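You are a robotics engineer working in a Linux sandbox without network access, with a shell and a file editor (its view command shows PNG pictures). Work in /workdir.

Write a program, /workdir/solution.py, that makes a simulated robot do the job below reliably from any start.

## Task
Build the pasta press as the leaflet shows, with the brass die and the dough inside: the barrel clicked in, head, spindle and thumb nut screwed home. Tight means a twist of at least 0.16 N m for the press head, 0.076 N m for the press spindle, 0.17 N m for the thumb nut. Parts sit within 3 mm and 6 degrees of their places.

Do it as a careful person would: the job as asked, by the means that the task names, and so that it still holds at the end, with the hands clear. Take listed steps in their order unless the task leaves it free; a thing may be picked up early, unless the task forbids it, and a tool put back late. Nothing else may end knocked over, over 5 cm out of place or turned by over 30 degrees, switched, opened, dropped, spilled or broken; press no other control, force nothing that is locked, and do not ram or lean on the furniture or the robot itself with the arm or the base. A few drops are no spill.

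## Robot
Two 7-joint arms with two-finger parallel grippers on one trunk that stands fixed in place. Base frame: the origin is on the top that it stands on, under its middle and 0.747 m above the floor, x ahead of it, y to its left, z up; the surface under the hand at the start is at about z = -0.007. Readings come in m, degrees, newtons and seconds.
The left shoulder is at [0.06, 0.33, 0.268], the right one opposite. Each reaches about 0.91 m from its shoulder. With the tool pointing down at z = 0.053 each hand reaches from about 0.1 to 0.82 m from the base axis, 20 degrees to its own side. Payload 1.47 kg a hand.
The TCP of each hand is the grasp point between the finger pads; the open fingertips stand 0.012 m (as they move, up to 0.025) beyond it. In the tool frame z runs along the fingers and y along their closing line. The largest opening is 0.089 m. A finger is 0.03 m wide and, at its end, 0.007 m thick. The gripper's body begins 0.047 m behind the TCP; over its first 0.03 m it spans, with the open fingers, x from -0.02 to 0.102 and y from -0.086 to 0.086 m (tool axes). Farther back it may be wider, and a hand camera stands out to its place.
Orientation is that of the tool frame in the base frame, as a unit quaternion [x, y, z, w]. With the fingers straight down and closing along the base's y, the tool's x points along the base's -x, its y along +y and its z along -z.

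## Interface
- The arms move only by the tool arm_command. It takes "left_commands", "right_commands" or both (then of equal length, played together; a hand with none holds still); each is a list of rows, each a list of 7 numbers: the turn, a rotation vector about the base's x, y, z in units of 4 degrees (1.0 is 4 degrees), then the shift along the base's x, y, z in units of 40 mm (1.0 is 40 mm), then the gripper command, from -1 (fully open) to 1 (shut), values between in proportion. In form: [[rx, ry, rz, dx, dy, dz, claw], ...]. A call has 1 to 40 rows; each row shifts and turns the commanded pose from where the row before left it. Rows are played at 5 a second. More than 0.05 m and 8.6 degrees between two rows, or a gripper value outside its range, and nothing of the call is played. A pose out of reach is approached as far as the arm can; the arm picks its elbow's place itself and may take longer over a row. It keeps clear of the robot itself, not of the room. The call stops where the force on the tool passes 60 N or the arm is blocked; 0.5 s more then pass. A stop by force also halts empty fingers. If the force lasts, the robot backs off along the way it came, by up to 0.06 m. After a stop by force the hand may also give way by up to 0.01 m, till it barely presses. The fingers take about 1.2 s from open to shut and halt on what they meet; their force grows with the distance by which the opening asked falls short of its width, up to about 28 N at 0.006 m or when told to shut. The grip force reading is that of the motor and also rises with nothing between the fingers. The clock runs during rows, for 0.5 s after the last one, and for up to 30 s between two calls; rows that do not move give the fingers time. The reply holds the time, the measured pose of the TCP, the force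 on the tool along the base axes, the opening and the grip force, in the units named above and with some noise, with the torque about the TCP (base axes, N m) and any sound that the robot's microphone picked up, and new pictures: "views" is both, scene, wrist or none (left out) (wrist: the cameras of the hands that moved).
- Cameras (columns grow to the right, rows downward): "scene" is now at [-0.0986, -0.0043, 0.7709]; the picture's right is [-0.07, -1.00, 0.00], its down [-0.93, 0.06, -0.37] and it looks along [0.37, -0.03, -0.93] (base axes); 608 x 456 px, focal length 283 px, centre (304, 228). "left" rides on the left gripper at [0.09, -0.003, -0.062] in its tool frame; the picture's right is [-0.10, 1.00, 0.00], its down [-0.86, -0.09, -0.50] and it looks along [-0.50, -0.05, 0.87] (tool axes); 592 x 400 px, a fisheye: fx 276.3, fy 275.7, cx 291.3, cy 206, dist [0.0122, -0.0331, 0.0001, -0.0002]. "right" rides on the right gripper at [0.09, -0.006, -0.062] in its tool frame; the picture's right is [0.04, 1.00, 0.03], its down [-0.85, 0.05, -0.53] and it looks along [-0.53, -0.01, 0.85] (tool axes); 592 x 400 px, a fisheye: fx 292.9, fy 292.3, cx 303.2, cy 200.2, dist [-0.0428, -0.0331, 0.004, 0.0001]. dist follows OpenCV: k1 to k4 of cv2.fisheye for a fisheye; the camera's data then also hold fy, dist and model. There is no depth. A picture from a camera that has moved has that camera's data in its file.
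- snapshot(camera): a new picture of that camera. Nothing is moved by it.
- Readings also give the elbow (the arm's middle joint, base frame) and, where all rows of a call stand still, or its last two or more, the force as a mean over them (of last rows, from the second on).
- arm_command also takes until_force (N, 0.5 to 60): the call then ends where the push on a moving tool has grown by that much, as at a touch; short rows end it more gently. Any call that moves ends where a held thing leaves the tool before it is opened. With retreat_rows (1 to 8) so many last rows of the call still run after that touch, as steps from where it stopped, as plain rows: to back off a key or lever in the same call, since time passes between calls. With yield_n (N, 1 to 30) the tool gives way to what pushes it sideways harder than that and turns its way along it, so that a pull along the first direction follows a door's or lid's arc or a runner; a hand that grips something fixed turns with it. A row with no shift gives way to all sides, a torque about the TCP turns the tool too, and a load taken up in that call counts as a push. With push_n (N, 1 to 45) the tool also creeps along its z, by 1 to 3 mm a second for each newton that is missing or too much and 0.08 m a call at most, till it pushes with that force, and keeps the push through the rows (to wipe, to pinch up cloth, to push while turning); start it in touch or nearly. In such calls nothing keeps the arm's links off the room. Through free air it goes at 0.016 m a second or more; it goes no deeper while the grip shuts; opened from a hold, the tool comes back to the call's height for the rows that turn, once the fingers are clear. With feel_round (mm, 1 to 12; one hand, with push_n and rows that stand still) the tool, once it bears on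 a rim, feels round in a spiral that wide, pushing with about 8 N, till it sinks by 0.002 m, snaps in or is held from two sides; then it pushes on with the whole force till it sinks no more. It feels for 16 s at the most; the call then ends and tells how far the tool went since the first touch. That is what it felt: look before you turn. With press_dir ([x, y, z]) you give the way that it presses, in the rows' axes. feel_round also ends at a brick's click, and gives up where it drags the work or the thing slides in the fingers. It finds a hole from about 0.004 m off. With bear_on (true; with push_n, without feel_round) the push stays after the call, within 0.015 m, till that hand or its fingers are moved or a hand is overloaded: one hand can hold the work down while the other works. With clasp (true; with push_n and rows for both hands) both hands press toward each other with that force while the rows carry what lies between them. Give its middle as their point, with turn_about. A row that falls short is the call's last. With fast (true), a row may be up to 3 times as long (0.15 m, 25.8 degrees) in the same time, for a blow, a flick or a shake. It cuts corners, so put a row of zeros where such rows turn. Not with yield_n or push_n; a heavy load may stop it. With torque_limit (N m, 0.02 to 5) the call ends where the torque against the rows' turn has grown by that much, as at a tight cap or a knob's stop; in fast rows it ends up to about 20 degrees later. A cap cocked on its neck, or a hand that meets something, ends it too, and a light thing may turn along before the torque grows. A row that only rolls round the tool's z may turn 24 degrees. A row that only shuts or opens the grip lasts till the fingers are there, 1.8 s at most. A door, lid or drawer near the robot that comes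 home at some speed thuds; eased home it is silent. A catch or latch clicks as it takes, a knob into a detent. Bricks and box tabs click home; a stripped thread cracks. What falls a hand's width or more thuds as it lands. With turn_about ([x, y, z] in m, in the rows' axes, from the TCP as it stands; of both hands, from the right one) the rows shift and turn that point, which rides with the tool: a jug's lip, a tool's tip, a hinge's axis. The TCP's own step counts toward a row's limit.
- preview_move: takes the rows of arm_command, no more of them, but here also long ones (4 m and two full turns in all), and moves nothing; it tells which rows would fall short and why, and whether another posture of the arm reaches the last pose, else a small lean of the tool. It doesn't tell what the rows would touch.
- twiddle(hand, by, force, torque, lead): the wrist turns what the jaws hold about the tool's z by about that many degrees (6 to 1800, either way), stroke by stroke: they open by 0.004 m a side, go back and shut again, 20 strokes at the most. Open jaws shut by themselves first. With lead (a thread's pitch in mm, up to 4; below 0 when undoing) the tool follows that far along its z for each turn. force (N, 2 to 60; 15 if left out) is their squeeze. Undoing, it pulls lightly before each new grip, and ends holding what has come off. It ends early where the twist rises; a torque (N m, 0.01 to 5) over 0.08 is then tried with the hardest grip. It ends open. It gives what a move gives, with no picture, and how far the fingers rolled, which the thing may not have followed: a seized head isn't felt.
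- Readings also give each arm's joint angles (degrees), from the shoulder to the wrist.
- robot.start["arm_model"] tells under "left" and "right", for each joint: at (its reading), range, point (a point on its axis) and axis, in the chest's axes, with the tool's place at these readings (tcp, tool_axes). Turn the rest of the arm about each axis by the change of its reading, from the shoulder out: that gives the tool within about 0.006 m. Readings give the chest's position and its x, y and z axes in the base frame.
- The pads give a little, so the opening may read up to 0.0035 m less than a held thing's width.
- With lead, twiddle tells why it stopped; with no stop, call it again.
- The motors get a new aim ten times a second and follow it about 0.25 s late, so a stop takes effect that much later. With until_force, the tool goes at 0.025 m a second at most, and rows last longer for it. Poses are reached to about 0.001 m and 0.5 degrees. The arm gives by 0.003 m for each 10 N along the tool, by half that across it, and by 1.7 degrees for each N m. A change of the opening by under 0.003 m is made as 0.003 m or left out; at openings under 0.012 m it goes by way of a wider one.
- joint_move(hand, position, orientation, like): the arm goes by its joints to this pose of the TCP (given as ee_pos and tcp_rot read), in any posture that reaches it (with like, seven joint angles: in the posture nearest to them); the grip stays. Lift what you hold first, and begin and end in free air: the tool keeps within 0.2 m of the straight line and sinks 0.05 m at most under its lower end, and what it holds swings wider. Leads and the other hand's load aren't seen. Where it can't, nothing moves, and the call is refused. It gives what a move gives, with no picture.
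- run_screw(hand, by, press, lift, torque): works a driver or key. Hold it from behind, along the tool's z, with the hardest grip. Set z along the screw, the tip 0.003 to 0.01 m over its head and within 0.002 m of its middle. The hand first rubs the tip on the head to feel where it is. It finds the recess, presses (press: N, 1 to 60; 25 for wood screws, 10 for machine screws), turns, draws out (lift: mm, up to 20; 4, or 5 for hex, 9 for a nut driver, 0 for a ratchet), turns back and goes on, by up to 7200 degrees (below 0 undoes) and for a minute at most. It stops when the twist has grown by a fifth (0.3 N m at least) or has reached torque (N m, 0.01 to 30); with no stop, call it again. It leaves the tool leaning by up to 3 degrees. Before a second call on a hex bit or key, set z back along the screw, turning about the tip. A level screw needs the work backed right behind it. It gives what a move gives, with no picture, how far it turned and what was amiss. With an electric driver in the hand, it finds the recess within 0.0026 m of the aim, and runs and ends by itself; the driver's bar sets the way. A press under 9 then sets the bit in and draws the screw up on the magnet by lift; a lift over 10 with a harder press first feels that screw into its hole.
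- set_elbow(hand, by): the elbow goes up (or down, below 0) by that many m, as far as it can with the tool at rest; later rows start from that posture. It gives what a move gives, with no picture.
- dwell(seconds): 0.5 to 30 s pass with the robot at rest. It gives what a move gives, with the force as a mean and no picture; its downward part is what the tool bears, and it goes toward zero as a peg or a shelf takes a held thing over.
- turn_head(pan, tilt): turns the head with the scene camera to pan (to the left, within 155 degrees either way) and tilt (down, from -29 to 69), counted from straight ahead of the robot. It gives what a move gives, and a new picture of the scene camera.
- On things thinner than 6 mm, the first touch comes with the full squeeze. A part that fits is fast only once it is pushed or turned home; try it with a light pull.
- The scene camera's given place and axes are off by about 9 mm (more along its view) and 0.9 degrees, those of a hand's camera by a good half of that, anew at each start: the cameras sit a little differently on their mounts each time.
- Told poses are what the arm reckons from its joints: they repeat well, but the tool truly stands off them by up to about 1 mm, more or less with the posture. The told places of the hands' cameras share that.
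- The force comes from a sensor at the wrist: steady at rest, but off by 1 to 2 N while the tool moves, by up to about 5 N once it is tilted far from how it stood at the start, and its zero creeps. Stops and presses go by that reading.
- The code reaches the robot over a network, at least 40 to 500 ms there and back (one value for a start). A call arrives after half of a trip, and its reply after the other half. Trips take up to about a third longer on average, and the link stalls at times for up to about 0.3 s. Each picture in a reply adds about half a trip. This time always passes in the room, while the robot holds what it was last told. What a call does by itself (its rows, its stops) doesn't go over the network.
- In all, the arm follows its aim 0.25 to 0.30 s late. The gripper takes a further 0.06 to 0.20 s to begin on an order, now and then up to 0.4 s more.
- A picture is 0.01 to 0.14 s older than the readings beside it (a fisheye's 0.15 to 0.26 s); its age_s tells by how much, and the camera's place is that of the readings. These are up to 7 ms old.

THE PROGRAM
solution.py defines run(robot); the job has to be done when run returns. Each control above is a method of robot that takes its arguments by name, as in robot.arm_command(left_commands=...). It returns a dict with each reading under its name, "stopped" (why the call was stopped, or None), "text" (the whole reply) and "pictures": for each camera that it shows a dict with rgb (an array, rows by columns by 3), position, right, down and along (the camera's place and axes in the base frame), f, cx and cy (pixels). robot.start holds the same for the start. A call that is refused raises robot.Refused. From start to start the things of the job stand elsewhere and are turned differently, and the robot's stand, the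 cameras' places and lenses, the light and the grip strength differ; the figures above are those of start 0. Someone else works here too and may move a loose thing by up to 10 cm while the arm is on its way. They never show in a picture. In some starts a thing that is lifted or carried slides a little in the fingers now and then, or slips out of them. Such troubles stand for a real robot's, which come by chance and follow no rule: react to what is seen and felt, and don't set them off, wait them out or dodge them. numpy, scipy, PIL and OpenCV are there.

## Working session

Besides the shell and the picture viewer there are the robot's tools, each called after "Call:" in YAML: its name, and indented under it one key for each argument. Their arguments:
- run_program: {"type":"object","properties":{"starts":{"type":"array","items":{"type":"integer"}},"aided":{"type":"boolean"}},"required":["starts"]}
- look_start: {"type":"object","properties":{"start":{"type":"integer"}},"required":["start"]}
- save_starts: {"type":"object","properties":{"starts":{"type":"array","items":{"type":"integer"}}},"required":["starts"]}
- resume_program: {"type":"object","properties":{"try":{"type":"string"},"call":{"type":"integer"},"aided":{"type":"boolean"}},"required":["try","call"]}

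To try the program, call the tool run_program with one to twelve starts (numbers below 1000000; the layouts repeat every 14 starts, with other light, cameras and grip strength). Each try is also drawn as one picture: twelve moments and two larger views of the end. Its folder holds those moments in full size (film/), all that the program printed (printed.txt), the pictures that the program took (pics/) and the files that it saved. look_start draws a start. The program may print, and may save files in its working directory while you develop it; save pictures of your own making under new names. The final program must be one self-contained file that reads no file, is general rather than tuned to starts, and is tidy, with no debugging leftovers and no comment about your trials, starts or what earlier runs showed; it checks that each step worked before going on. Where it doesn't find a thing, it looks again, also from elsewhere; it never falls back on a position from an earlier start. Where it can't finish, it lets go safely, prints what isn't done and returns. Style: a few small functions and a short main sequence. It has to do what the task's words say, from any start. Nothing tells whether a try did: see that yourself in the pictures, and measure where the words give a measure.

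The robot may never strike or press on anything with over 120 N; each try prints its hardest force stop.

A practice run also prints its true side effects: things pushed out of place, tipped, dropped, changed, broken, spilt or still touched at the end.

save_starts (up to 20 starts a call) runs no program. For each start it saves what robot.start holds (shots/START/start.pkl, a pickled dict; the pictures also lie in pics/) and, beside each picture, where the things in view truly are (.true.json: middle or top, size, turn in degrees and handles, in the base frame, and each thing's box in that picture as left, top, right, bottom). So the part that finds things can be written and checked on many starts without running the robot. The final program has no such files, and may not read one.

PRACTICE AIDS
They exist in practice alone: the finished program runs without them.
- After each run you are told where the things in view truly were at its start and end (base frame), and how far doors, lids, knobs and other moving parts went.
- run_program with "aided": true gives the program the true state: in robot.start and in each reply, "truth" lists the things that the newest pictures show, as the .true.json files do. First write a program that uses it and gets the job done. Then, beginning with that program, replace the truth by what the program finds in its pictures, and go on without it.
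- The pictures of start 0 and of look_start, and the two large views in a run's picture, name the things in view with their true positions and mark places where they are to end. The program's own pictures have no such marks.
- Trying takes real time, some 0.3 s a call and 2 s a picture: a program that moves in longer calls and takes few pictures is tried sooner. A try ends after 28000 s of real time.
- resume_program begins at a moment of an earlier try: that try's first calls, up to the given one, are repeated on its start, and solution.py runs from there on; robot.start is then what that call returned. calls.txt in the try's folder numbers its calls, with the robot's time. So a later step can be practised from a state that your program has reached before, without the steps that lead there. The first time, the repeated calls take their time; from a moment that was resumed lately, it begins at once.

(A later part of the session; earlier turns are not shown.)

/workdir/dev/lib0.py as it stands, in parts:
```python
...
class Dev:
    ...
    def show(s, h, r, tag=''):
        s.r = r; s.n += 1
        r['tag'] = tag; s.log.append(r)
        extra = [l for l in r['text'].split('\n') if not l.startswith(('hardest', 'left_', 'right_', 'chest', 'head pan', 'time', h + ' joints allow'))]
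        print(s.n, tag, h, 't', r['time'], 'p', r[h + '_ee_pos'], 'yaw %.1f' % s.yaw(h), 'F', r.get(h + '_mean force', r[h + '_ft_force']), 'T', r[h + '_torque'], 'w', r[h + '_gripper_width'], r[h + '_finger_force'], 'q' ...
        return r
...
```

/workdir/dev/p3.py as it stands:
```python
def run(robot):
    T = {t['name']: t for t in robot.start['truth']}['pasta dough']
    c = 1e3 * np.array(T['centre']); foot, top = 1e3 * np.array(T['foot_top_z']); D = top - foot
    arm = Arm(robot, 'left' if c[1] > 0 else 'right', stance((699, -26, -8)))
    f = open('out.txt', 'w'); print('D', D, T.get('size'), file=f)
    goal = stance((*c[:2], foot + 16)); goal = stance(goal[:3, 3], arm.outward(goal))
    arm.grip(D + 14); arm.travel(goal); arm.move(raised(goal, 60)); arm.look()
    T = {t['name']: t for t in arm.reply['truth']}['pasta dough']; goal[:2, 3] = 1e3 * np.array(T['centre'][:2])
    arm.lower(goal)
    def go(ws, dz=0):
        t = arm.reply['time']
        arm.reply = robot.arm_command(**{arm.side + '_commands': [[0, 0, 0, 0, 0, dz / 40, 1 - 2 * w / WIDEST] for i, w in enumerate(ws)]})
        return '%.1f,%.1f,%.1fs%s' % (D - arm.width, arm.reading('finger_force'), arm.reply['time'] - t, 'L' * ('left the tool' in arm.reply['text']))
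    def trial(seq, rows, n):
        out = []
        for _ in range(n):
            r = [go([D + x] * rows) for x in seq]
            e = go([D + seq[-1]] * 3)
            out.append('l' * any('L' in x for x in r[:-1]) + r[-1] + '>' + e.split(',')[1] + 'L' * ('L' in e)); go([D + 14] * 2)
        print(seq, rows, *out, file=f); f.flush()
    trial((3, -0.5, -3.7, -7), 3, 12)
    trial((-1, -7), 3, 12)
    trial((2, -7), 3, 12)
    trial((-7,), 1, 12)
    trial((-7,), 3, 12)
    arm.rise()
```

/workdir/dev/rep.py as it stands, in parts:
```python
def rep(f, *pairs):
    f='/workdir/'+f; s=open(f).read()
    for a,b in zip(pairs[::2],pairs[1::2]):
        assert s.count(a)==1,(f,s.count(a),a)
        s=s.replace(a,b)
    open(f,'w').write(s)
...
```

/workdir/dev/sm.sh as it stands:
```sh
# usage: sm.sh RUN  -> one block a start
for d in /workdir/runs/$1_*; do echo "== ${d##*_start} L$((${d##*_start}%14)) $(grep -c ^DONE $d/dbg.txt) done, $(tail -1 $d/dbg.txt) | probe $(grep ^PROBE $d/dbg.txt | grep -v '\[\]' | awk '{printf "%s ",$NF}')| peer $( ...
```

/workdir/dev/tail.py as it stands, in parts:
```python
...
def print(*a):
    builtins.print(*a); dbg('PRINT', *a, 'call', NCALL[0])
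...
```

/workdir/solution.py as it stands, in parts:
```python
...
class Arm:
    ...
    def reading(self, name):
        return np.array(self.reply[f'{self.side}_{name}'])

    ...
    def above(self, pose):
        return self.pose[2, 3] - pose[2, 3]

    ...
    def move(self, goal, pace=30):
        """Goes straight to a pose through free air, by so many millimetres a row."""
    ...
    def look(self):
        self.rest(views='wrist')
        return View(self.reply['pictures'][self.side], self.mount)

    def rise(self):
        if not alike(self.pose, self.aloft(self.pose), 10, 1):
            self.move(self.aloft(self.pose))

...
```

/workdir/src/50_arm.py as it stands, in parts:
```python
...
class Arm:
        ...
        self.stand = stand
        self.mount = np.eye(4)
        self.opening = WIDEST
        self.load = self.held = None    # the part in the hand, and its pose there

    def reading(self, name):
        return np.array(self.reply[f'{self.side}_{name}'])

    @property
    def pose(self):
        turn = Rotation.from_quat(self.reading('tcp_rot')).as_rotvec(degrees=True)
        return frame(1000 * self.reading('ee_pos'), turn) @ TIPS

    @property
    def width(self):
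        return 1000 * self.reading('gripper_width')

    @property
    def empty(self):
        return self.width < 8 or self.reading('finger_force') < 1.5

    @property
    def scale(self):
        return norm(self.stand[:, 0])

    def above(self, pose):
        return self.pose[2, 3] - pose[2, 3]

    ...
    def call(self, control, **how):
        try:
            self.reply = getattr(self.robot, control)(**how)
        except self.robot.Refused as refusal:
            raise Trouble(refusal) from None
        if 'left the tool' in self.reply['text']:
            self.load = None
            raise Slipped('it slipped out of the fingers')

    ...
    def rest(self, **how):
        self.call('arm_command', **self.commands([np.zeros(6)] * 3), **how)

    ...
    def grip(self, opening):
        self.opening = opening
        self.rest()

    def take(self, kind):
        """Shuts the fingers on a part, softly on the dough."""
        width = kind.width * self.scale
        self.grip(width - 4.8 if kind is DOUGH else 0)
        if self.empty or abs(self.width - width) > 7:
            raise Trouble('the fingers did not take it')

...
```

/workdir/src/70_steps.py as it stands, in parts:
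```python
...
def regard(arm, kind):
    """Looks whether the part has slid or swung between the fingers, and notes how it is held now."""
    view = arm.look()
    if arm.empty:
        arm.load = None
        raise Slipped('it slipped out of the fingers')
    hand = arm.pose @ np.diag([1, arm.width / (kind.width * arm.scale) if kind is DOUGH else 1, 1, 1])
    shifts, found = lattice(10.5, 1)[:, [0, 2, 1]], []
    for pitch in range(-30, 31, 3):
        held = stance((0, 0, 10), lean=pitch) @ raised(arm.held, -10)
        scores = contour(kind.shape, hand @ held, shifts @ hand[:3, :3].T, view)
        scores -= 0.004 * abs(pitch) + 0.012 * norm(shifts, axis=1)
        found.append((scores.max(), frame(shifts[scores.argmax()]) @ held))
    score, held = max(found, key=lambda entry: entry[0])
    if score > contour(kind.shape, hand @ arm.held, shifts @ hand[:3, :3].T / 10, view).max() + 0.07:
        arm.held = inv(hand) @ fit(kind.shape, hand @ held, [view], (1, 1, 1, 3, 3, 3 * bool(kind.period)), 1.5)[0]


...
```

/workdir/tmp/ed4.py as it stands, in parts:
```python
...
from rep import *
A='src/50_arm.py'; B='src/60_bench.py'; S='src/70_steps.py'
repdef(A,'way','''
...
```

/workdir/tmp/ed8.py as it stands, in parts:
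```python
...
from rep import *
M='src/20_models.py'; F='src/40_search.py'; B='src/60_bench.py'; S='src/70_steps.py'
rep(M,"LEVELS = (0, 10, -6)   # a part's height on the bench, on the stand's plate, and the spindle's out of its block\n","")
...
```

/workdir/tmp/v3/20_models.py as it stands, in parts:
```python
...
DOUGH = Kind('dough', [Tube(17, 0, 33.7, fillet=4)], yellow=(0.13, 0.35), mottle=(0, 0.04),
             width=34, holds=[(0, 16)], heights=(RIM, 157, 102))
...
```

```bash
cd /workdir; for s in 113 125; do n=$(grep -n "STEP dough" runs/035_start$s/dbg.txt | head -1 | cut -d: -f1); tail -n +$n runs/035_start$s/dbg.txt | awk '/take\/grip/{p=1} p{print; if(/PRINT/){c++}; if(c){k++; if(k>3) exit}}' | sed -E 's/ q [-0-9 ]*/ /; s/; the commanded.*//' | cut -c1-190 | head -24; echo; done
```

```text
394 take/grip/rest l t867 (295.8 342.0 7.3 h-46.9 t-0.4) F -0.45 0.05 0.04 w27.5 3.0 
395 install/fetch/move l t869 (295.7 341.9 41.8 h-46.9 t-0.4) F -0.5 0.0 -0.88 w27.5 2.8 
396 regard/look/rest l t870 (295.6 341.9 41.7 h-46.9 t-0.4) F -0.41 0.04 -0.95 w27.5 3.0 L70
   held dough (295.0 342.5 26.5 h132.8 t0.2) TRUE 296 342 z26..58 yaw 45 tilt 0
397 convey/hop/swing l t872 (341.5 310.7 41.5 h-37.4 t-4.3) F -0.6 -0.3 -1.0 w27.5 3.2 
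398 convey/hop/swing l t874 (383.9 297.4 41.2 h-26.6 t-6.4) F -0.6 0.1 -0.9 w27.5 3.1 
399 convey/hop/move l t875 (383.8 297.7 56.7 h-26.6 t-6.5) F -0.65 0.02 -0.6 w27.5 3.2 
400 convey/hop/swing l t876 (424.3 300.9 56.0 h-14.3 t-6.5) F -0.6 -0.1 -0.7 w27.5 3.2 
401 convey/hop/move l t879 (424.4 301.4 175.8 h-14.4 t-6.5) F -0.64 0.02 -0.75 w27.5 3.0 
402 convey/hop/swing l t880 (463.8 319.2 176.5 h-1.0 t-4.3) F -0.7 0.2 -1.0 w27.5 3.5 
403 convey/hop/move l t881 (463.4 319.1 191.0 h-1.0 t-4.2) F -0.52 -0.05 -0.73 w27.5 3.0 
404 convey/hop/swing l t882 (502.0 350.1 191.5 h13.2 t-0.2) F 0.0 0.0 -1.1 w27.5 3.4 
406 install/enter/move l t883 (501.6 350.0 186.3 h13.2 t-0.3) F -0.63 -0.19 -0.95 w27.5 3.1 
407 regard/look/rest l t885 (501.5 350.0 186.4 h13.2 t-0.3) F -0.68 -0.16 -0.89 w27.5 3.1 L71
   held dough (500.6 349.7 171.2 h-167.1 t-0.2) TRUE 502 350 z170..203 yaw 105 tilt 0
408 install/enter/move l t886 (502.4 350.1 178.1 h12.7 t-0.7) F -0.3 -0.07 -0.89 w27.5 3.0 
409 install/enter/feel l t889 (502.4 350.3 157.2 h13.2 t-0.3) F -0.39 -0.19 -0.92 w27.5 3.1 
410 let_go/grip/rest l t891 (502.4 350.3 157.1 h13.2 t-0.3) F -0.36 -0.16 -0.67 w41.3 0.1 
411 enter/let_go/move l t893 (502.2 350.1 202.1 h13.2 t-0.3) F -0.55 -0.29 -0.52 w41.3 0.0 
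412 travel/rise/move l t894 (501.9 350.5 320.2 h13.2 t-0.3) F -0.87 0.11 -0.39 w41.3 0.0 
413 convey/travel/swing l t896 (500.8 349.7 319.9 h2.4 t-0.3) F -0.5 0.2 -0.5 w41.3 0.1 
415 probe/grip/rest l t897 (500.8 349.8 319.9 h2.5 t-0.3) F -0.54 0.09 -0.59 w0.0 16.4 
416 drop_in/probe/move l t899 (501.4 349.9 190.6 h2.5 t0.2) F -0.3 -0.1 -0.83 w0.0 15.8 
417 drop_in/probe/feel l t902 (500.8 350.0 159.3 h2.4 t0.4) F -0.49 -0.06 -0.42 w0.0 15.8 

319 take/grip/rest r t693 (259.6 -152.3 8.4 h146.1 t-0.1) F 0.2 0.19 0.6 w29.7 1.8 
320 install/fetch/move r t695 (259.2 -152.8 43.1 h146.1 t-0.1) F 0.16 0.33 -0.36 w29.7 2.1 
321 regard/look/rest r t696 (259.3 -152.8 43.1 h146.1 t-0.1) F 0.23 0.34 -0.48 w29.7 1.8 L55
   held dough (259.6 -152.9 25.7 h6.1 t-0.1) TRUE 258 -152 z26..60 yaw -79 tilt 0
322 convey/hop/swing r t698 (274.0 -190.8 43.4 h121.2 t-0.3) F 0.1 0.5 -0.3 w29.7 2.3 
323 convey/hop/swing r t699 (277.6 -230.2 43.8 h96.2 t-0.4) F 0.1 0.3 -0.3 w29.7 2.2 
324 convey/hop/swing r t700 (272.1 -270.0 44.0 h70.7 t-0.2) F 0.4 0.2 -0.3 w29.7 1.8 
325 travel/rise/move r t704 (272.3 -269.5 319.7 h71.0 t-0.2) F 0.0 0.1 0.05 w29.7 1.9 
326 convey/travel/swing r t706 (203.9 -356.0 320.3 h-4.2 t-0.1) F 0.6 0.3 -0.3 w29.7 1.8 
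328 install/enter/move r t708 (203.9 -355.2 196.9 h-3.9 t-0.1) F 0.55 0.13 -0.5 w29.7 1.5 
329 install/enter/move r t709 (204.0 -355.2 198.1 h-3.9 t-0.5) F 0.27 0.27 -0.28 w29.7 2.5 
330 regard/look/rest r t710 (204.0 -355.2 198.1 h-3.9 t-0.5) F 0.32 0.3 -0.28 w29.7 2.2 L56
   held dough (203.8 -355.0 180.7 h-143.9 t0.5) TRUE 205 -355 z181..216 yaw 131 tilt 0
331 install/enter/move r t712 (204.2 -355.2 190.1 h-4.4 t-0.1) F 0.31 0.17 -0.43 w29.7 1.5 
332 install/enter/feel r t716 (204.1 -355.3 168.1 h-3.9 t-0.1) F 0.4 0.16 -0.14 w29.7 1.4 
333 let_go/grip/rest r t717 (204.0 -355.3 168.0 h-3.9 t0.2) F 0.42 0.17 0.2 w43.6 0.0 
334 enter/let_go/move r t719 (204.3 -355.4 212.2 h-3.9 t-0.1) F 0.29 0.46 0.38 w43.6 0.0 
335 travel/rise/move r t721 (204.1 -355.4 320.3 h-3.9 t-0.1) F -0.05 0.36 0.5 w43.6 0.0 
336 convey/travel/swing r t722 (203.9 -355.5 320.1 h-9.9 t0.2) F 0.2 0.3 0.0 w43.6 0.1 
338 probe/grip/rest r t724 (204.0 -355.6 320.0 h-9.8 t-0.1) F 0.26 0.36 0.08 w0.0 17.9 
339 drop_in/probe/move r t726 (203.3 -355.6 200.4 h-10.3 t-0.1) F 0.48 0.25 -0.1 w0.0 17.8 
340 drop_in/probe/feel r t728 (203.6 -355.7 168.2 h-10.3 t-0.2) F 0.28 0.26 0.22 w0.0 17.7 
341 drop_in/probe/feel r t731 (204.0 -355.7 160.4 h-10.1 t0.2) F 0.22 0.3 0.46 w0.0 18.0 
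PROBE dough -0.1
```

```bash
cd /workdir; for s in 112 113 125; do awk '/STEP dough/{p=1} /STEP piston/{p=0} p' runs/035_start$s/dbg.txt | grep -E -B2 -A1 "left the tool|did not take" | sed -E 's/ q [-0-9 ]*/ /; s/; the commanded.*//' | cut -c1-190 | head -8; echo; done
```

```text
   sight dough (328.4 204.0 -6.7 h-1.6 t0.0) TRUE 329 203 z-7..30 yaw -66 tilt 0 like 0.79
317 take/grip/rest l t678 (328.5 203.7 11.0 h-51.3 t0.1) F 0.61 -0.14 0.81 w28.4 0.0 
   TROUBLE in fetch the fingers did not take it call 317 TRUE 329 203 z-7..30 yaw -66 tilt 0
PRINT dough: the fingers did not take it call 317
318 let_go/grip/rest l t680 (328.7 203.7 10.9 h-51.3 t-0.2) F 0.57 -0.08 0.38 w42.4 0.2 
```

```bash
cd /workdir && for s in 113 125; do grep -E -B2 -A1 "left the tool" runs/035_start$s/dbg.txt | sed -E 's/ q [-0-9 ]*/ /; s/; the commanded.*//' | cut -c1-190 | head -9; echo; done; cat dev/topple.py
```

```text
332 sight/look/rest l t718 (289.6 344.2 11.8 h-17.1 t32.0) F -0.09 0.03 -0.35 w46.5 0.0 L57
   sight dough (295.5 342.6 -8.0 h132.8 t0.0) TRUE 296 342 z-9..24 yaw 45 tilt 0 like 0.67
333 take/grip/rest l t720 (289.7 344.1 12.1 h-17.1 t32.0) F -0.05 0.01 -0.09 w30.5 1.2 stopped in row 3 (left hand): the held thing left the tool
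PRINT topple failed dough it slipped out of the fingers

258 sight/look/rest r t543 (260.9 -158.7 12.5 h115.6 t32.2) F 0.02 0.22 -0.37 w47.9 0.0 L42
   sight dough (257.9 -152.6 -9.0 h5.9 t0.0) TRUE 258 -152 z-9..26 yaw -80 tilt 0 like 0.77
259 take/grip/rest r t545 (261.5 -158.8 12.5 h115.6 t32.1) F -0.14 0.24 0.0 w32.0 0.1 stopped in row 3 (right hand): the held thing left the tool
PRINT topple failed dough it slipped out of the fingers
--
604 install/fetch/move r t1461 (54.1 -466.0 31.8 h-89.1 t32.0) F 0.87 0.26 -0.25 w22.4 27.9 
605 convey/hop/swing r t1467 (92.6 -461.3 32.0 h-58.0 t39.9) F 0.9 -0.2 -0.5 w22.4 28.3 
606 convey/hop/swing r t1468 (98.9 -463.4 31.8 h-54.7 t39.8) F 1.1 0.0 0.4 w0.0 22.6 like -83 -1 -22 160 26 65 -85  stopped (right hand): the held thing left the tool
PRINT topple failed crank it slipped out of the fingers


_install = install
def install(bench, kind, fasten):
    global grips
    pick = int(abs(bench.arm.robot.start['left_ee_pos'][0]) * 1e4) % 2
    if kind in ([BARREL, PISTON, NUT, HEAD], [DOUGH, SPINDLE, CRANK, DIE])[pick]:
        CUR.append(kind); old = grips
        try:
            grips = lambda k, p, f: [(0, g) for d, g in old(k, p, f) if 0.6 < g[2, 2] < 0.86]
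            fetch(bench, kind); grips = old
            arm = bench.arm; load = points_of(kind.shape, arm.held); options = []
            for clearing, heading, tilt in product(bench.clearings, range(0, 360, 45), (86, -86)):
                goal = stance(heading=heading, lean=tilt - lean_of(arm.held))
                points = carry(goal, load)
                goal[:3, 3] = (arm.stand @ clearing)[:3, 3] - (*points[:, :2].mean(0), points[:, 2].min())
                if goal[2, 2] > 0.5: options.append((np.random.uniform(0, 8), arm, goal))
            _, goal = bench.approach(bench.easiest(options, np.vstack([hand_points(arm.width + PLAY), load]), bench.built))
            arm.lower(raised(goal, 10)); arm.feel(raised(goal, -8), 1, 3); arm.let_go()
            dbg('PRINT toppled', kind.name, fmt(goal @ arm.held), NCALL[0])
        except (Trouble, Slipped) as e:
            dbg('PRINT topple failed', kind.name, e); grips = old
            with suppress(Trouble, Slipped): free_hand(bench)
        grips = old
    _install(bench, kind, fasten)
```

```bash
cd /workdir && python - <<'EOF'
s=open('dev/p3.py').read()
i=s.index("    def trial(seq, rows, n):")
s=s[:i]+'''    def trial(sq, n):
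        out = []
        for k in range(n):
            r = go([D - sq] * 3); e = go([D - sq] * 8); e += go([D - sq] * 3)[:0]
            out.append(r + '>%.1f,%.1f' % (D - arm.width, arm.reading('finger_force')) + 'L' * ('L' in e))
            if k == n - 1:
                go([D - sq] * 2, 30); go([D - sq] * 1, -30); go([D - sq] * 1, 30); arm.opening = D - sq; arm.look()
                T = {t['name']: t for t in arm.reply['truth']}['pasta dough']
                out.append('LIFT %.1f tilt %d' % (1e3 * T['foot_top_z'][0] - foot - arm.above(goal), T['tilt'])); arm.move(goal, 10)
            go([D + 14] * 2)
        print(sq, *out, file=f); f.flush()
    trial(2.5, 15)
    trial(3.2, 25)
    arm.opening = D + 14
    arm.rise()
'''
open('dev/p3.py','w').write(s)
EOF
cat src/[0-9]*.py dev/p3.py > solution.py
```

```text
(no output)
```

Call:
run_program:
  starts: [115,125,112]
  aided: true

```text
start 115: the program ran to its end; ended at 312 s after 178 calls; force stops 0; side effects: none; picture: runs/040_start115/film.png
truly, at the start (base frame, m): brass die middle [0.112, 0.221, 0.008], turned -66.0 degrees; pasta dough middle [0.348, 0.178, 0.017], turned -124.0 degrees; press piston middle [0.188, 0.217, 0.01], turned -115.0 degrees; press crank middle [0.049, -0.202, 0.022], turned -73.0 degrees; press barrel middle [0.213, 0.089, 0.042], turned -38.0 degrees; press head middle [0.144, -0.17, 0.014], turned -82.0 degrees; press spindle middle [0.253, -0.141, 0.055], turned -105.0 degrees; thumb nut middle [0.225, -0.271, 0.007], turned -66.0 degrees; pasta press leaflet middle [0.431, -0.152, 0.125], turned -88.0 degrees; dowel middle [0.29, 0.421, 0.023], turned 177.0 degrees; dowel middle [0.242, 0.424, 0.023], turned 177.0 degrees; dowel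 middle [0.193, 0.426, 0.023], turned 177.0 degrees; dowel rest middle [0.216, 0.425, 0.011], turned -93.0 degrees; mill paddle middle [0.233, -0.457, 0.045], turned -63.0 degrees; dowel middle [0.141, 0.429, 0.023], turned -3.0 degrees; spindle block middle [0.253, -0.141, 0.016], turned -105.0 degrees
truly, at the end (base frame, m): brass die middle [0.112, 0.221, 0.008], turned -66.0 degrees; pasta dough middle [0.352, 0.175, 0.017], turned -127.0 degrees; press piston middle [0.188, 0.217, 0.01], turned -115.0 degrees; press crank middle [0.049, -0.202, 0.022], turned -73.0 degrees; press barrel middle [0.213, 0.089, 0.042], turned -38.0 degrees; press head middle [0.144, -0.17, 0.014], turned -82.0 degrees; press spindle middle [0.253, -0.141, 0.055], turned -105.0 degrees; thumb nut middle [0.225, -0.271, 0.007], turned -66.0 degrees; pasta press leaflet middle [0.431, -0.152, 0.125], turned -88.0 degrees; dowel middle [0.29, 0.421, 0.023], turned 177.0 degrees; mill paddle middle [0.233, -0.457, 0.045], turned -63.0 degrees; dowel middle [0.242, 0.424, 0.023], turned 177.0 degrees; spindle block middle [0.253, -0.141, 0.016], turned -105.0 degrees; steel die middle [0.084, 0.117, 0.008], turned -73.0 degrees; dowel middle [0.193, 0.426, 0.023], turned 177.0 degrees; dowel rest middle [0.216, 0.425, 0.011], turned -93.0 degrees

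start 125: the program ran to its end; ended at 304 s after 178 calls; force stops 0; side effects: none; picture: runs/040_start125/film.png
truly, at the start (base frame, m): brass die middle [0.177, -0.073, -0.001], turned -77.0 degrees; pasta dough middle [0.258, -0.152, 0.008], turned -80.0 degrees; press piston middle [0.091, -0.159, 0.001], turned -66.0 degrees; press crank middle [0.054, -0.484, 0.014], turned -89.0 degrees; press barrel middle [0.227, -0.243, 0.034], turned -55.0 degrees; press head middle [0.187, -0.507, 0.005], turned -62.0 degrees; press spindle middle [0.285, -0.456, 0.047], turned -107.0 degrees; thumb nut middle [0.156, -0.607, -0.001], turned -75.0 degrees; sieve disk middle [0.182, -0.81, 0.002], turned -84.0 degrees; dowel middle [0.225, 0.094, 0.012], turned 6.0 degrees; mill paddle middle [0.319, -0.781, 0.04], turned -54.0 degrees; dowel middle [0.182, 0.09, 0.012], turned 6.0 degrees; cross bar middle [0.084, -0.981, 0.0], turned 6.0 degrees
truly, at the end (base frame, m): brass die middle [0.177, -0.073, -0.001], turned -77.0 degrees; pasta dough middle [0.258, -0.152, 0.008], turned -78.0 degrees; press piston middle [0.091, -0.159, 0.001], turned -66.0 degrees; press crank middle [0.054, -0.484, 0.014], turned -89.0 degrees; press barrel middle [0.227, -0.243, 0.034], turned -55.0 degrees; press head middle [0.187, -0.507, 0.005], turned -62.0 degrees; press spindle middle [0.285, -0.456, 0.047], turned -107.0 degrees; thumb nut middle [0.156, -0.607, -0.001], turned -75.0 degrees; steel die middle [0.081, -0.238, -0.001], turned -64.0 degrees; dowel middle [0.225, 0.094, 0.012], turned 6.0 degrees; dowel middle [0.182, 0.09, 0.012], turned 6.0 degrees; pasta press leaflet middle [0.485, -0.391, 0.135], turned -73.0 degrees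; dowel middle [0.14, 0.085, 0.012], turned 6.0 degrees; dowel rest middle [0.162, 0.088, 0.001], turned -84.0 degrees; dowel middle [0.097, 0.081, 0.012], turned 6.0 degrees

start 112: the program crashed; ended at 285 s after 176 calls; force stops 0; side effects: pp dough is still touched; picture: runs/040_start112/film.png
truly, at the start (base frame, m): brass die middle [0.109, 0.192, 0.002], turned -119.0 degrees; pasta dough middle [0.329, 0.203, 0.011], turned -66.0 degrees; press piston middle [0.27, 0.114, 0.004], turned -62.0 degrees; press crank middle [0.053, -0.2, 0.017], turned -90.0 degrees; press barrel middle [0.322, 0.007, 0.039], turned -89.0 degrees; press head middle [0.159, -0.15, 0.008], turned -77.0 degrees; press spindle middle [0.285, -0.176, 0.052], turned -122.0 degrees; thumb nut middle [0.188, -0.299, 0.001], turned -53.0 degrees; pasta press leaflet middle [0.5, -0.026, 0.125], turned -97.0 degrees; spindle block middle [0.285, -0.176, 0.01], turned -122.0 degrees; dowel middle [0.295, 0.411, 0.016], turned 178.0 degrees
truly, at the end (base frame, m): brass die middle [0.109, 0.192, 0.002], turned -119.0 degrees; pasta dough middle [0.33, 0.203, 0.011], turned -66.0 degrees; press piston middle [0.27, 0.114, 0.004], turned -62.0 degrees; press crank middle [0.053, -0.2, 0.017], turned -90.0 degrees; press barrel middle [0.322, 0.007, 0.039], turned -89.0 degrees; press head middle [0.159, -0.15, 0.008], turned -77.0 degrees; press spindle middle [0.285, -0.176, 0.052], turned -122.0 degrees; thumb nut middle [0.188, -0.299, 0.001], turned -53.0 degrees; dowel middle [0.295, 0.411, 0.016], turned 178.0 degrees; dowel middle [0.248, 0.413, 0.016], turned 178.0 degrees; dowel rest middle [0.223, 0.413, 0.004], turned -92.0 degrees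; dowel middle [0.199, 0.414, 0.016], turned -2.0 degrees; steel die middle [0.1, 0.102, 0.002], turned -72.0 degrees; pasta press leaflet middle [0.5, -0.026, 0.125], turned -97.0 degrees; dowel middle [0.154, 0.415, 0.016], turned 178.0 degrees; spindle block middle [0.285, -0.176, 0.01], turned -122.0 degrees
Traceback (most recent call last):
  File "solution.py", line 1217, in run
    trial(3.2, 25)
    ~~~~~^^^^^^^^^
  File "solution.py", line 1213, in trial
    out.append('LIFT %.1f tilt %d' % (1e3 * T['foot_top_z'][0] - foot - arm.above(goal), T['tilt'])); arm.move(goal, 10)
                                                                                                      ~~~~~~~~^^^^^^^^^^
  File "solution.py", line 561, in move
    self.call('arm_command', **self.commands(self.rows(goal, pace)))
    ~~~~~~~~~^^^^^^^^^^^^^^^^^^^^^^^^^^^^^^^^^^^^^^^^^^^^^^^^^^^^^^^
  File "solution.py", line 546, in call
    raise Slipped('it slipped out of the fingers')
<run_path>.Slipped: it slipped out of the fingers
```

```bash
cd /workdir && for s in 115 125 112; do echo == $s; sed -E 's/,[0-9.]+s//g' runs/040_start$s/out.txt | cut -c1-700; tail -3 runs/040_start$s/printed.txt; done
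```

```text
== 115
D 34.0 [0.034, 0.034, 0.034]
2.5 2.8,1.6>2.8,2.1 2.4,1.6>2.4,1.7 2.8,2.2>2.8,1.9 2.4,1.4>2.4,1.8 2.8,1.6>2.8,2.0 2.8,1.6>2.8,1.7 2.8,2.3>2.8,2.6 -6.4,1.1L>2.0,0.2 3.2,1.7>3.2,2.1 3.2,2.1>3.2,1.9 2.8,2.3>2.8,1.8 2.8,2.3>2.8,2.2 3.2,1.4>3.2,1.9 3.2,1.9>3.2,2.7 2.0,1.4L>2.0,1.2 LIFT -1.4 tilt 0
3.2 3.2,2.0>3.2,2.2 2.8,1.4>2.8,1.1 0.8,0.1L>3.2,1.2 0.4,0.0L>2.8,0.9 2.8,0.2L>2.8,1.6 3.2,1.1>3.2,1.8 2.8,1.2>2.8,1.4 -0.4,0.1L>2.8,1.2 2.0,0.8L>2.8,1.1 2.8,0.8L>2.8,0.9 2.8,1.3L>2.8,0.9 2.8,0.4L>2.8,1.4 2.4,1.1L>2.8,1.1 2.8,0.5L>2.8,1.1 2.0,0.8L>2.8,1.1 2.4,0.6L>3.2,1.2 1.6,1.2L>2.8,1.3 2.8,0.0L>2.4,1.4 2.8,1.1>2.8,1.4 2.8,0.0L>2.4,1.7 2.8,1.9>2.8,0.6 2.8,0.8L>2.4,1.0 3.2,1.4>3.2,0.9 2.8,0.2L>2.8,0.9 2.8,0.5L>2.8,1.0 LIFT 0.2 tilt 0
== 125
D 35.0 [0.035, 0.035, 0.035]
2.5 2.3,0.1L>1.7,1.1 2.7,1.0>2.7,1.1 1.7,1.2>1.7,1.1 1.7,0.8>1.7,1.1 2.3,1.2>2.3,1.0 1.7,0.8>1.7,0.9 2.7,0.7>2.7,1.5 2.3,1.3>2.3,1.1 1.7,1.0>1.7,0.8 2.3,0.7>2.3,1.1 1.7,0.6>1.7,1.1 2.7,1.5>2.7,1.2 2.3,1.0>2.3,1.2 1.7,0.9>1.7,0.7 2.3,1.0>2.3,1.3 LIFT -0.3 tilt 0
3.2 3.0,0.9>3.0,1.0 0.7,0.9L>3.0,1.5 3.0,0.0L>2.7,1.2 3.0,1.2>3.3,0.4 3.0,0.2>3.0,1.2 2.7,0.8>2.7,1.3 3.0,1.1>3.0,0.8 3.0,1.3>3.0,0.7 2.7,1.0>2.7,0.6 3.0,0.6>3.0,0.7 3.0,0.6>3.0,0.6 2.7,0.8>2.7,0.7 3.0,1.4>3.3,0.6 3.0,1.0>3.0,1.1 2.7,1.0>2.7,0.7 3.3,0.5>3.3,0.7 3.0,0.1>3.0,1.2 2.7,0.6>2.7,1.2 3.3,1.4>3.3,0.7 3.0,0.9>3.0,0.8 2.7,1.1>2.7,1.0 3.3,1.2>3.3,1.0 3.0,1.0>3.0,1.3 2.7,0.6>2.7,1.2 2.3,0.5>2.3,0.8 LIFT 0.5 tilt 0
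== 112
D 37.0 [0.036, 0.036, 0.036]
2.5 3.4,2.0>3.4,1.8 2.2,0.6>2.2,1.2 2.2,0.2L>1.8,0.9 3.4,2.0>3.4,1.8 2.2,1.1>2.2,0.9 2.2,0.9L>2.2,0.5 -0.6,1.9L>2.2,0.7 3.4,1.8>3.4,1.9 2.2,0.7>2.2,1.0 -6.6,0.1L>2.2,0.9 2.2,0.5L>2.2,0.7 3.4,1.6>3.4,1.5 2.2,0.8>2.2,1.0 1.4,3.4L>2.6,0.4 2.2,0.8>2.2,0.4 LIFT -0.4 tilt 0
  File "solution.py", line 546, in call
    raise Slipped('it slipped out of the fingers')
<run_path>.Slipped: it slipped out of the fingers
```

```bash
cd /workdir; python - <<'EOF'
s=open('dev/p3.py').read()
s=s.replace("D = top - foot\n","D = {34: 34.24, 35: 34.45, 37: 36.1}[round(top - foot)]\n")
i=s.index("    def trial(sq, n):")
s=s[:i]+'''    def trial(sq, n):
        out = []
        for k in range(n):
            r = go([D - sq] * 3); e = go([D - sq] * 8)
            out.append(r + '>%.1f,%.1f' % (D - arm.width, arm.reading('finger_force')) + 'L' * ('L' in e))
            if k % 4 == 3:
                out.append('[' + ''.join('L' if 'L' in go([D - sq] * 20, dz) else '.' for dz in (1, 1, -1, 1, -1, 1, -1)) + ']')
                go([D - sq] * 4, -arm.above(goal) / 4)
            go([D + 14] * 2)
        print(sq, *out, file=f); f.flush()
    trial(4.0, 24)
    arm.opening = D + 14
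    arm.rise()
'''
open('dev/p3.py','w').write(s)
EOF
cat src/[0-9]*.py dev/p3.py > solution.py
```

```text
(no output)
```

Call:
run_program:
  starts: [115,125,112]
  aided: true

```text
start 115: the program ran to its end; ended at 361 s after 128 calls; force stops 0; side effects: none; picture: runs/041_start115/film.png
truly, at the start (base frame, m): brass die middle [0.112, 0.221, 0.008], turned -66.0 degrees; pasta dough middle [0.348, 0.178, 0.017], turned -124.0 degrees; press piston middle [0.188, 0.217, 0.01], turned -115.0 degrees; press crank middle [0.049, -0.202, 0.022], turned -73.0 degrees; press barrel middle [0.213, 0.089, 0.042], turned -38.0 degrees; press head middle [0.144, -0.17, 0.014], turned -82.0 degrees; press spindle middle [0.253, -0.141, 0.055], turned -105.0 degrees; thumb nut middle [0.225, -0.271, 0.007], turned -66.0 degrees; pasta press leaflet middle [0.431, -0.152, 0.125], turned -88.0 degrees; dowel middle [0.29, 0.421, 0.023], turned 177.0 degrees; dowel middle [0.242, 0.424, 0.023], turned 177.0 degrees; dowel middle [0.193, 0.426, 0.023], turned 177.0 degrees; dowel rest middle [0.216, 0.425, 0.011], turned -93.0 degrees; mill paddle middle [0.233, -0.457, 0.045], turned -63.0 degrees; dowel middle [0.141, 0.429, 0.023], turned -3.0 degrees; spindle block middle [0.253, -0.141, 0.016], turned -105.0 degrees
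truly, at the end (base frame, m): brass die middle [0.112, 0.221, 0.008], turned -66.0 degrees; pasta dough middle [0.347, 0.178, 0.017], turned -127.0 degrees; press piston middle [0.188, 0.217, 0.01], turned -115.0 degrees; press crank middle [0.049, -0.202, 0.022], turned -73.0 degrees; press barrel middle [0.213, 0.089, 0.042], turned -38.0 degrees; press head middle [0.144, -0.17, 0.014], turned -82.0 degrees; press spindle middle [0.253, -0.141, 0.055], turned -105.0 degrees; thumb nut middle [0.225, -0.271, 0.007], turned -66.0 degrees; pasta press leaflet middle [0.431, -0.152, 0.125], turned -88.0 degrees; dowel middle [0.29, 0.421, 0.023], turned 177.0 degrees; mill paddle middle [0.233, -0.457, 0.045], turned -63.0 degrees; dowel middle [0.242, 0.424, 0.023], turned 177.0 degrees; spindle block middle [0.253, -0.141, 0.016], turned -105.0 degrees; steel die middle [0.084, 0.117, 0.008], turned -73.0 degrees; dowel middle [0.193, 0.426, 0.023], turned 177.0 degrees; dowel rest middle [0.216, 0.425, 0.011], turned -93.0 degrees

start 125: the program ran to its end; ended at 360 s after 128 calls; force stops 0; side effects: pp dough broken; picture: runs/041_start125/film.png
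truly, at the start (base frame, m): brass die middle [0.177, -0.073, -0.001], turned -77.0 degrees; pasta dough middle [0.258, -0.152, 0.008], turned -80.0 degrees; press piston middle [0.091, -0.159, 0.001], turned -66.0 degrees; press crank middle [0.054, -0.484, 0.014], turned -89.0 degrees; press barrel middle [0.227, -0.243, 0.034], turned -55.0 degrees; press head middle [0.187, -0.507, 0.005], turned -62.0 degrees; press spindle middle [0.285, -0.456, 0.047], turned -107.0 degrees; thumb nut middle [0.156, -0.607, -0.001], turned -75.0 degrees; sieve disk middle [0.182, -0.81, 0.002], turned -84.0 degrees; dowel middle [0.225, 0.094, 0.012], turned 6.0 degrees; mill paddle middle [0.319, -0.781, 0.04], turned -54.0 degrees; dowel middle [0.182, 0.09, 0.012], turned 6.0 degrees; cross bar middle [0.084, -0.981, 0.0], turned 6.0 degrees
truly, at the end (base frame, m): brass die middle [0.177, -0.073, -0.001], turned -77.0 degrees; pasta dough middle [0.257, -0.151, 0.008], turned -78.0 degrees; press piston middle [0.091, -0.159, 0.001], turned -66.0 degrees; press crank middle [0.054, -0.484, 0.014], turned -89.0 degrees; press barrel middle [0.227, -0.243, 0.034], turned -55.0 degrees; press head middle [0.187, -0.507, 0.005], turned -62.0 degrees; press spindle middle [0.285, -0.456, 0.047], turned -107.0 degrees; thumb nut middle [0.156, -0.607, -0.001], turned -75.0 degrees; steel die middle [0.081, -0.238, -0.001], turned -64.0 degrees; dowel middle [0.225, 0.094, 0.012], turned 6.0 degrees; dowel middle [0.182, 0.09, 0.012], turned 6.0 degrees; pasta press leaflet middle [0.485, -0.391, 0.135], turned -73.0 degrees; dowel middle [0.14, 0.085, 0.012], turned 6.0 degrees; dowel rest middle [0.162, 0.088, 0.001], turned -84.0 degrees; dowel middle [0.097, 0.081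, 0.012], turned 6.0 degrees

start 112: the program ran to its end; ended at 344 s after 128 calls; force stops 0; side effects: none; picture: runs/041_start112/film.png
truly, at the start (base frame, m): brass die middle [0.109, 0.192, 0.002], turned -119.0 degrees; pasta dough middle [0.329, 0.203, 0.011], turned -66.0 degrees; press piston middle [0.27, 0.114, 0.004], turned -62.0 degrees; press crank middle [0.053, -0.2, 0.017], turned -90.0 degrees; press barrel middle [0.322, 0.007, 0.039], turned -89.0 degrees; press head middle [0.159, -0.15, 0.008], turned -77.0 degrees; press spindle middle [0.285, -0.176, 0.052], turned -122.0 degrees; thumb nut middle [0.188, -0.299, 0.001], turned -53.0 degrees; pasta press leaflet middle [0.5, -0.026, 0.125], turned -97.0 degrees; spindle block middle [0.285, -0.176, 0.01], turned -122.0 degrees; dowel middle [0.295, 0.411, 0.016], turned 178.0 degrees
truly, at the end (base frame, m): brass die middle [0.109, 0.192, 0.002], turned -119.0 degrees; pasta dough middle [0.33, 0.201, 0.011], turned -65.0 degrees; press piston middle [0.27, 0.114, 0.004], turned -62.0 degrees; press crank middle [0.053, -0.2, 0.017], turned -90.0 degrees; press barrel middle [0.322, 0.007, 0.039], turned -89.0 degrees; press head middle [0.159, -0.15, 0.008], turned -77.0 degrees; press spindle middle [0.285, -0.176, 0.052], turned -122.0 degrees; thumb nut middle [0.188, -0.299, 0.001], turned -53.0 degrees; pasta press leaflet middle [0.5, -0.026, 0.125], turned -97.0 degrees; spindle block middle [0.285, -0.176, 0.01], turned -122.0 degrees; dowel middle [0.295, 0.411, 0.016], turned 178.0 degrees; dowel middle [0.248, 0.413, 0.016], turned 178.0 degrees; dowel middle [0.199, 0.414, 0.016], turned -2.0 degrees; dowel rest middle [0.223,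 0.413, 0.004], turned -92.0 degrees; steel die middle [0.1, 0.102, 0.002], turned -72.0 degrees; dowel middle [0.154, 0.415, 0.016], turned 178.0 degrees
```

```bash
cd /workdir && for s in 115 125 112; do echo == $s; sed -E 's/,[0-9.]+s//g' runs/041_start$s/out.txt | cut -c1-700; tail -3 runs/041_start$s/printed.txt; done
```

```text
== 115
D 34.24 [0.034, 0.034, 0.034]
4.0 3.4,1.9>3.4,2.0 3.4,2.1>3.4,2.6 3.4,1.6L>3.8,1.1 4.6,2.3>4.6,2.2 [.......] 4.6,1.7>4.6,2.1 4.6,1.8>4.6,1.5 4.6,2.0>4.6,2.0 4.6,2.2>4.6,2.1 [.......] 4.6,2.1>4.6,1.8 4.6,2.2>4.6,2.2 4.6,1.8>4.6,1.6 4.6,1.7>4.6,2.0 [.......] 4.6,1.7>4.6,2.8 3.8,0.5L>3.4,1.0 3.8,1.1>3.8,1.0 3.4,1.9>3.4,1.5 [.......] 3.4,0.5L>3.4,0.8 3.8,0.9>3.8,1.0 3.4,0.0L>3.4,1.0 3.8,0.4>3.8,0.5 [.......] 3.4,0.5L>3.4,1.1 3.8,1.2>3.8,0.8 3.4,1.0>3.4,1.4 1.8,0.5L>3.4,1.4 [.......]
== 125
D 34.45 [0.035, 0.035, 0.035]
4.0 -1.8,0.6L>3.1,2.5 3.1,2.5>3.1,2.3 3.1,2.4>3.1,2.1 3.1,1.3L>3.8,1.1 [.......] 4.5,1.7>4.5,1.9 2.8,3.3L>4.1,1.0 4.5,2.4>4.5,2.1 4.5,2.1>4.5,2.1 [.......] 2.5,1.2L>3.1,0.4 3.8,0.9>3.8,1.6 4.5,2.3>4.5,1.8 4.5,2.4>4.5,2.3 [.......] 4.5,2.2>4.5,2.0 4.5,1.9>4.5,1.5 4.5,2.0>4.5,2.1 -5.1,0.8L>3.1,0.6L [.......] 3.8,0.7>3.8,1.4 3.8,0.1L>3.1,0.9 3.8,0.5>3.8,0.7 1.1,0.1L>3.8,0.9 [.......] 4.8,2.1>4.8,2.2 3.8,1.5L>3.8,0.6 2.8,0.9L>3.8,0.7 3.8,0.0L>3.1,1.0 [.......]
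== 112
D 36.1 [0.036, 0.036, 0.036]
4.0 3.3,1.9>3.3,2.4 3.3,2.9>3.3,2.9 3.3,2.5>3.3,2.1 3.3,2.5>3.3,2.8 [.......] 2.9,3.0L>2.9,2.2L 3.3,2.7>3.3,2.8 3.3,2.7>3.3,2.3 3.3,1.9>3.3,2.1 [.......] 3.3,2.4>3.3,2.5 3.3,3.1>3.3,2.9 3.3,3.0>3.3,2.6 3.7,2.8>3.7,3.6 [.......] 2.9,2.1>2.9,2.1 2.9,2.7>2.9,2.5 3.3,2.6>3.3,2.5 3.3,3.4>3.3,2.8 [.......] 3.3,2.4>3.3,2.4 3.3,2.6>3.3,2.5 -1.1,0.9L>3.7,2.8 2.9,1.6>2.9,2.2 [.......] 3.3,2.8>3.3,2.5 3.3,2.7>3.3,2.8 3.3,3.0>3.3,2.4 0.9,2.4L>2.9,2.4 [.......]
```

```bash
cd /workdir; cat dev/rep.py; python - <<'EOF'
import sys; sys.path.insert(0,'dev')
from rep import *
f='src/50_arm.py'
rep(f,'''    @property
    def empty(self):
        return self.width < 8 or self.reading('finger_force') < 1.5

''','',"if 'left the tool' in self.reply['text']:","if self.load and 'left the tool' in self.reply['text']:",
'''        """Shuts the fingers on a part, softly on the dough."""
        width = kind.width * self.scale
        self.grip(width - 4.8 if kind is DOUGH else 0)
        if self.empty or abs(self.width - width) > 7:
''','''        """Shuts the fingers on a part; on the dough they shut softly, and get time to settle."""
        width = kind.width * self.scale
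        for opening in [width - 3.7] * 4 if kind is DOUGH else [0]:
            self.grip(opening)
        if self.empty() or abs(self.width - width) > 7:
''','''    def take(self, kind):''','''    def empty(self):
        """Whether nothing is between the fingers; a soft grip may take a few readings to show."""
        for _ in range(6):
            if self.reading('finger_force') > 0.5:
                return self.width < 8
            self.rest()
        return True

    def take(self, kind):''')
rep('src/70_steps.py','if arm.empty:','if arm.empty():')
EOF
for a in "113 628 637" "127 90 98" "150 672 680"; do Q=s/zzz// W=215 sh dev/lg.sh 035 $a; echo; done
```

```text
def rep(f, *pairs):
    f='/workdir/'+f; s=open(f).read()
    for a,b in zip(pairs[::2],pairs[1::2]):
        assert s.count(a)==1,(f,s.count(a),a)
        s=s.replace(a,b)
    open(f,'w').write(s)
def repdef(f, name, new):
    import re
    f='/workdir/'+f; s=open(f).read()
    m=re.search(r'^( *)def '+name+r'\(.*\n(?:(?:\1 .*)?\n)*',s,re.M); assert m,name
    body=m.group(0); tail=body[len(body.rstrip('\n')):]
    open(f,'w').write(s[:m.start()]+new.strip('\n')+tail+s[m.end():])
628 rise/move l t1523 (501.2 349.7 320.2 h62.5 t0.1) F -0.64 0.34 -0.58 w34.5 0.1 q -12 -7 9 105 1 81 59 
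629 travel/swing l t1525 (680.9 385.9 319.9 h24.6 t-31.9) F -0.5 0.2 -1.0 w34.5 0.1 q 6 4 -7 104 -17 42 32 
631 reach_for/move l t1527 (680.8 386.2 139.6 h25.0 t-32.2) F -0.39 0.37 -1.01 w34.5 0.1 q 7 16 -12 119 -29 15 47 
   sight crank (741.4 414.6 -8.0 h25.3 t0.0) TRUE 710 399 z-9..34 yaw 25 tilt 0 like 0.74
633 lower/move l t1529 (680.2 385.6 130.5 h25.4 t-31.9) F -0.59 0.42 -0.94 w34.5 0.0 q 7 17 -12 119 -29 15 48 
634 creep/feel l t1533 (689.5 382.4 80.5 h25.7 t-33.6) F -0.6 0.3 -0.7 w34.5 0.1 q 12 25 -19 119 -34 6 56  the left wrist leant on something, up to 69 N stops so far: 1 STOP16 the arm was blocked (hand on something 
   TROUBLE in fetch the hand met something on its way down call 634 TRUE 710 399 z-9..34 yaw 25 tilt 0
PRINT topple failed crank the hand met something on its way down
635 grip/rest l t1534 (688.6 383.0 79.8 h25.6 t-33.1) F -0.4 0.41 -0.77 w48.5 0.1 q 11 25 -18 119 -34 6 55  the left wrist leant on something, up to 10 N stops so far: 1
636 let_go/move l t1536 (665.1 373.4 115.9 h25.7 t-33.1) F -0.62 0.24 -0.66 w48.5 0.1 q 13 17 -18 123 -34 10 55  the left wrist leant on something, up to 5 N stops so far: 1
637 let_go/move l t1537 (666.5 372.5 117.7 h25.6 t-33.1) F -0.37 0.62 -0.94 w48.5 0.1 q 13 17 -18 123 -34 10 55  stops so far: 1
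STEP crank call 637

90 travel/swing l t209 (379.8 334.3 319.6 h-17.5 t-32.1) F -0.2 0.1 0.5 w54.8 0.0 q -50 -65 21 150 46 76 -59 
92 reach_for/move l t212 (379.0 335.5 140.4 h-17.6 t-32.0) F 0.06 0.11 0.04 w54.8 0.0 q -34 -56 33 174 66 44 -70 
93 reach_for/move l t213 (380.4 334.9 140.5 h-17.6 t-32.0) F -0.25 0.06 0.52 w54.8 0.0 q -34 -56 34 174 67 43 -70 
   sight barrel (403.3 327.0 -8.9 h-110.7 t0.0) TRUE 404 327 z-9..72 yaw 70 tilt 0 like 0.85
95 lower/move l t216 (379.9 335.6 140.5 h-20.2 t-32.0) F -0.04 0.02 0.44 w54.8 0.1 q -34 -54 32 174 66 44 -74 
96 creep/feel l t218 (380.1 339.2 139.7 h-20.4 t-32.0) F -0.4 0.2 0.4 w54.8 0.1 q -27 -51 24 174 60 38 -71  the left forearm leant on something, up to 51 N stops so far: 1 STOP2 the arm was blocked (forearm on somet
   TROUBLE in fetch the hand met something on its way down call 96 TRUE 404 327 z-9..72 yaw 70 tilt 0
PRINT topple failed barrel the hand met something on its way down
97 grip/rest l t219 (380.1 339.1 139.7 h-20.6 t-32.0) F -0.45 0.18 0.16 w68.8 0.0 q -27 -51 24 174 60 38 -71  stops so far: 1
98 let_go/move l t221 (357.3 346.9 176.9 h-20.6 t-32.0) F -0.54 -0.19 0.31 w68.8 0.0 q -31 -65 18 174 48 52 -65  stops so far: 1

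672 grip/rest l t1735 (527.4 355.7 319.6 h63.3 t0.3) F 0.17 -0.65 0.17 w40.9 0.1 q -6 -1 2 99 0 82 60 
673 travel/swing l t1741 (662.9 493.1 320.2 h73.5 t-31.8) F 1.5 -1.1 0.9 w40.9 0.0 q 1 17 -6 83 -29 69 77 
675 reach_for/move l t1744 (662.5 492.1 140.4 h73.3 t-32.2) F 1.92 -1.14 0.39 w40.9 0.1 q 1 24 -8 102 -37 46 91 
   sight thumb nut (667.6 516.3 -7.0 h133.4 t0.0) TRUE 666 517 z-8..8 yaw 14 tilt 0 like 0.96
677 lower/move l t1747 (659.9 491.8 129.8 h73.5 t-31.9) F 1.69 -1.03 0.74 w40.9 0.1 q 1 25 -8 102 -37 45 92 
678 creep/feel l t1752 (675.6 490.1 81.0 h74.7 t-32.8) F 1.85 -1.31 0.62 w40.9 0.0 q 2 31 -10 102 -40 37 98  the left wrist leant on something, up to 57 N stops so far: 1 STOP18 the arm was blocked (hand on somethin
   TROUBLE in fetch the hand met something on its way down call 678 TRUE 666 517 z-8..8 yaw 14 tilt 0
PRINT topple failed thumb nut the hand met something on its way down
679 grip/rest l t1753 (676.2 489.7 81.5 h74.8 t-33.0) F 1.83 -1.24 0.69 w54.7 0.1 q 2 31 -11 102 -40 37 98  the left wrist leant on something, up to 8 N stops so far: 1
680 let_go/move l t1755 (665.9 468.0 116.9 h74.7 t-32.8) F 1.73 -1.51 0.71 w54.7 0.0 q 4 25 -10 104 -39 42 97  the left wrist leant on something, up to 7 N stops so far: 1
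```

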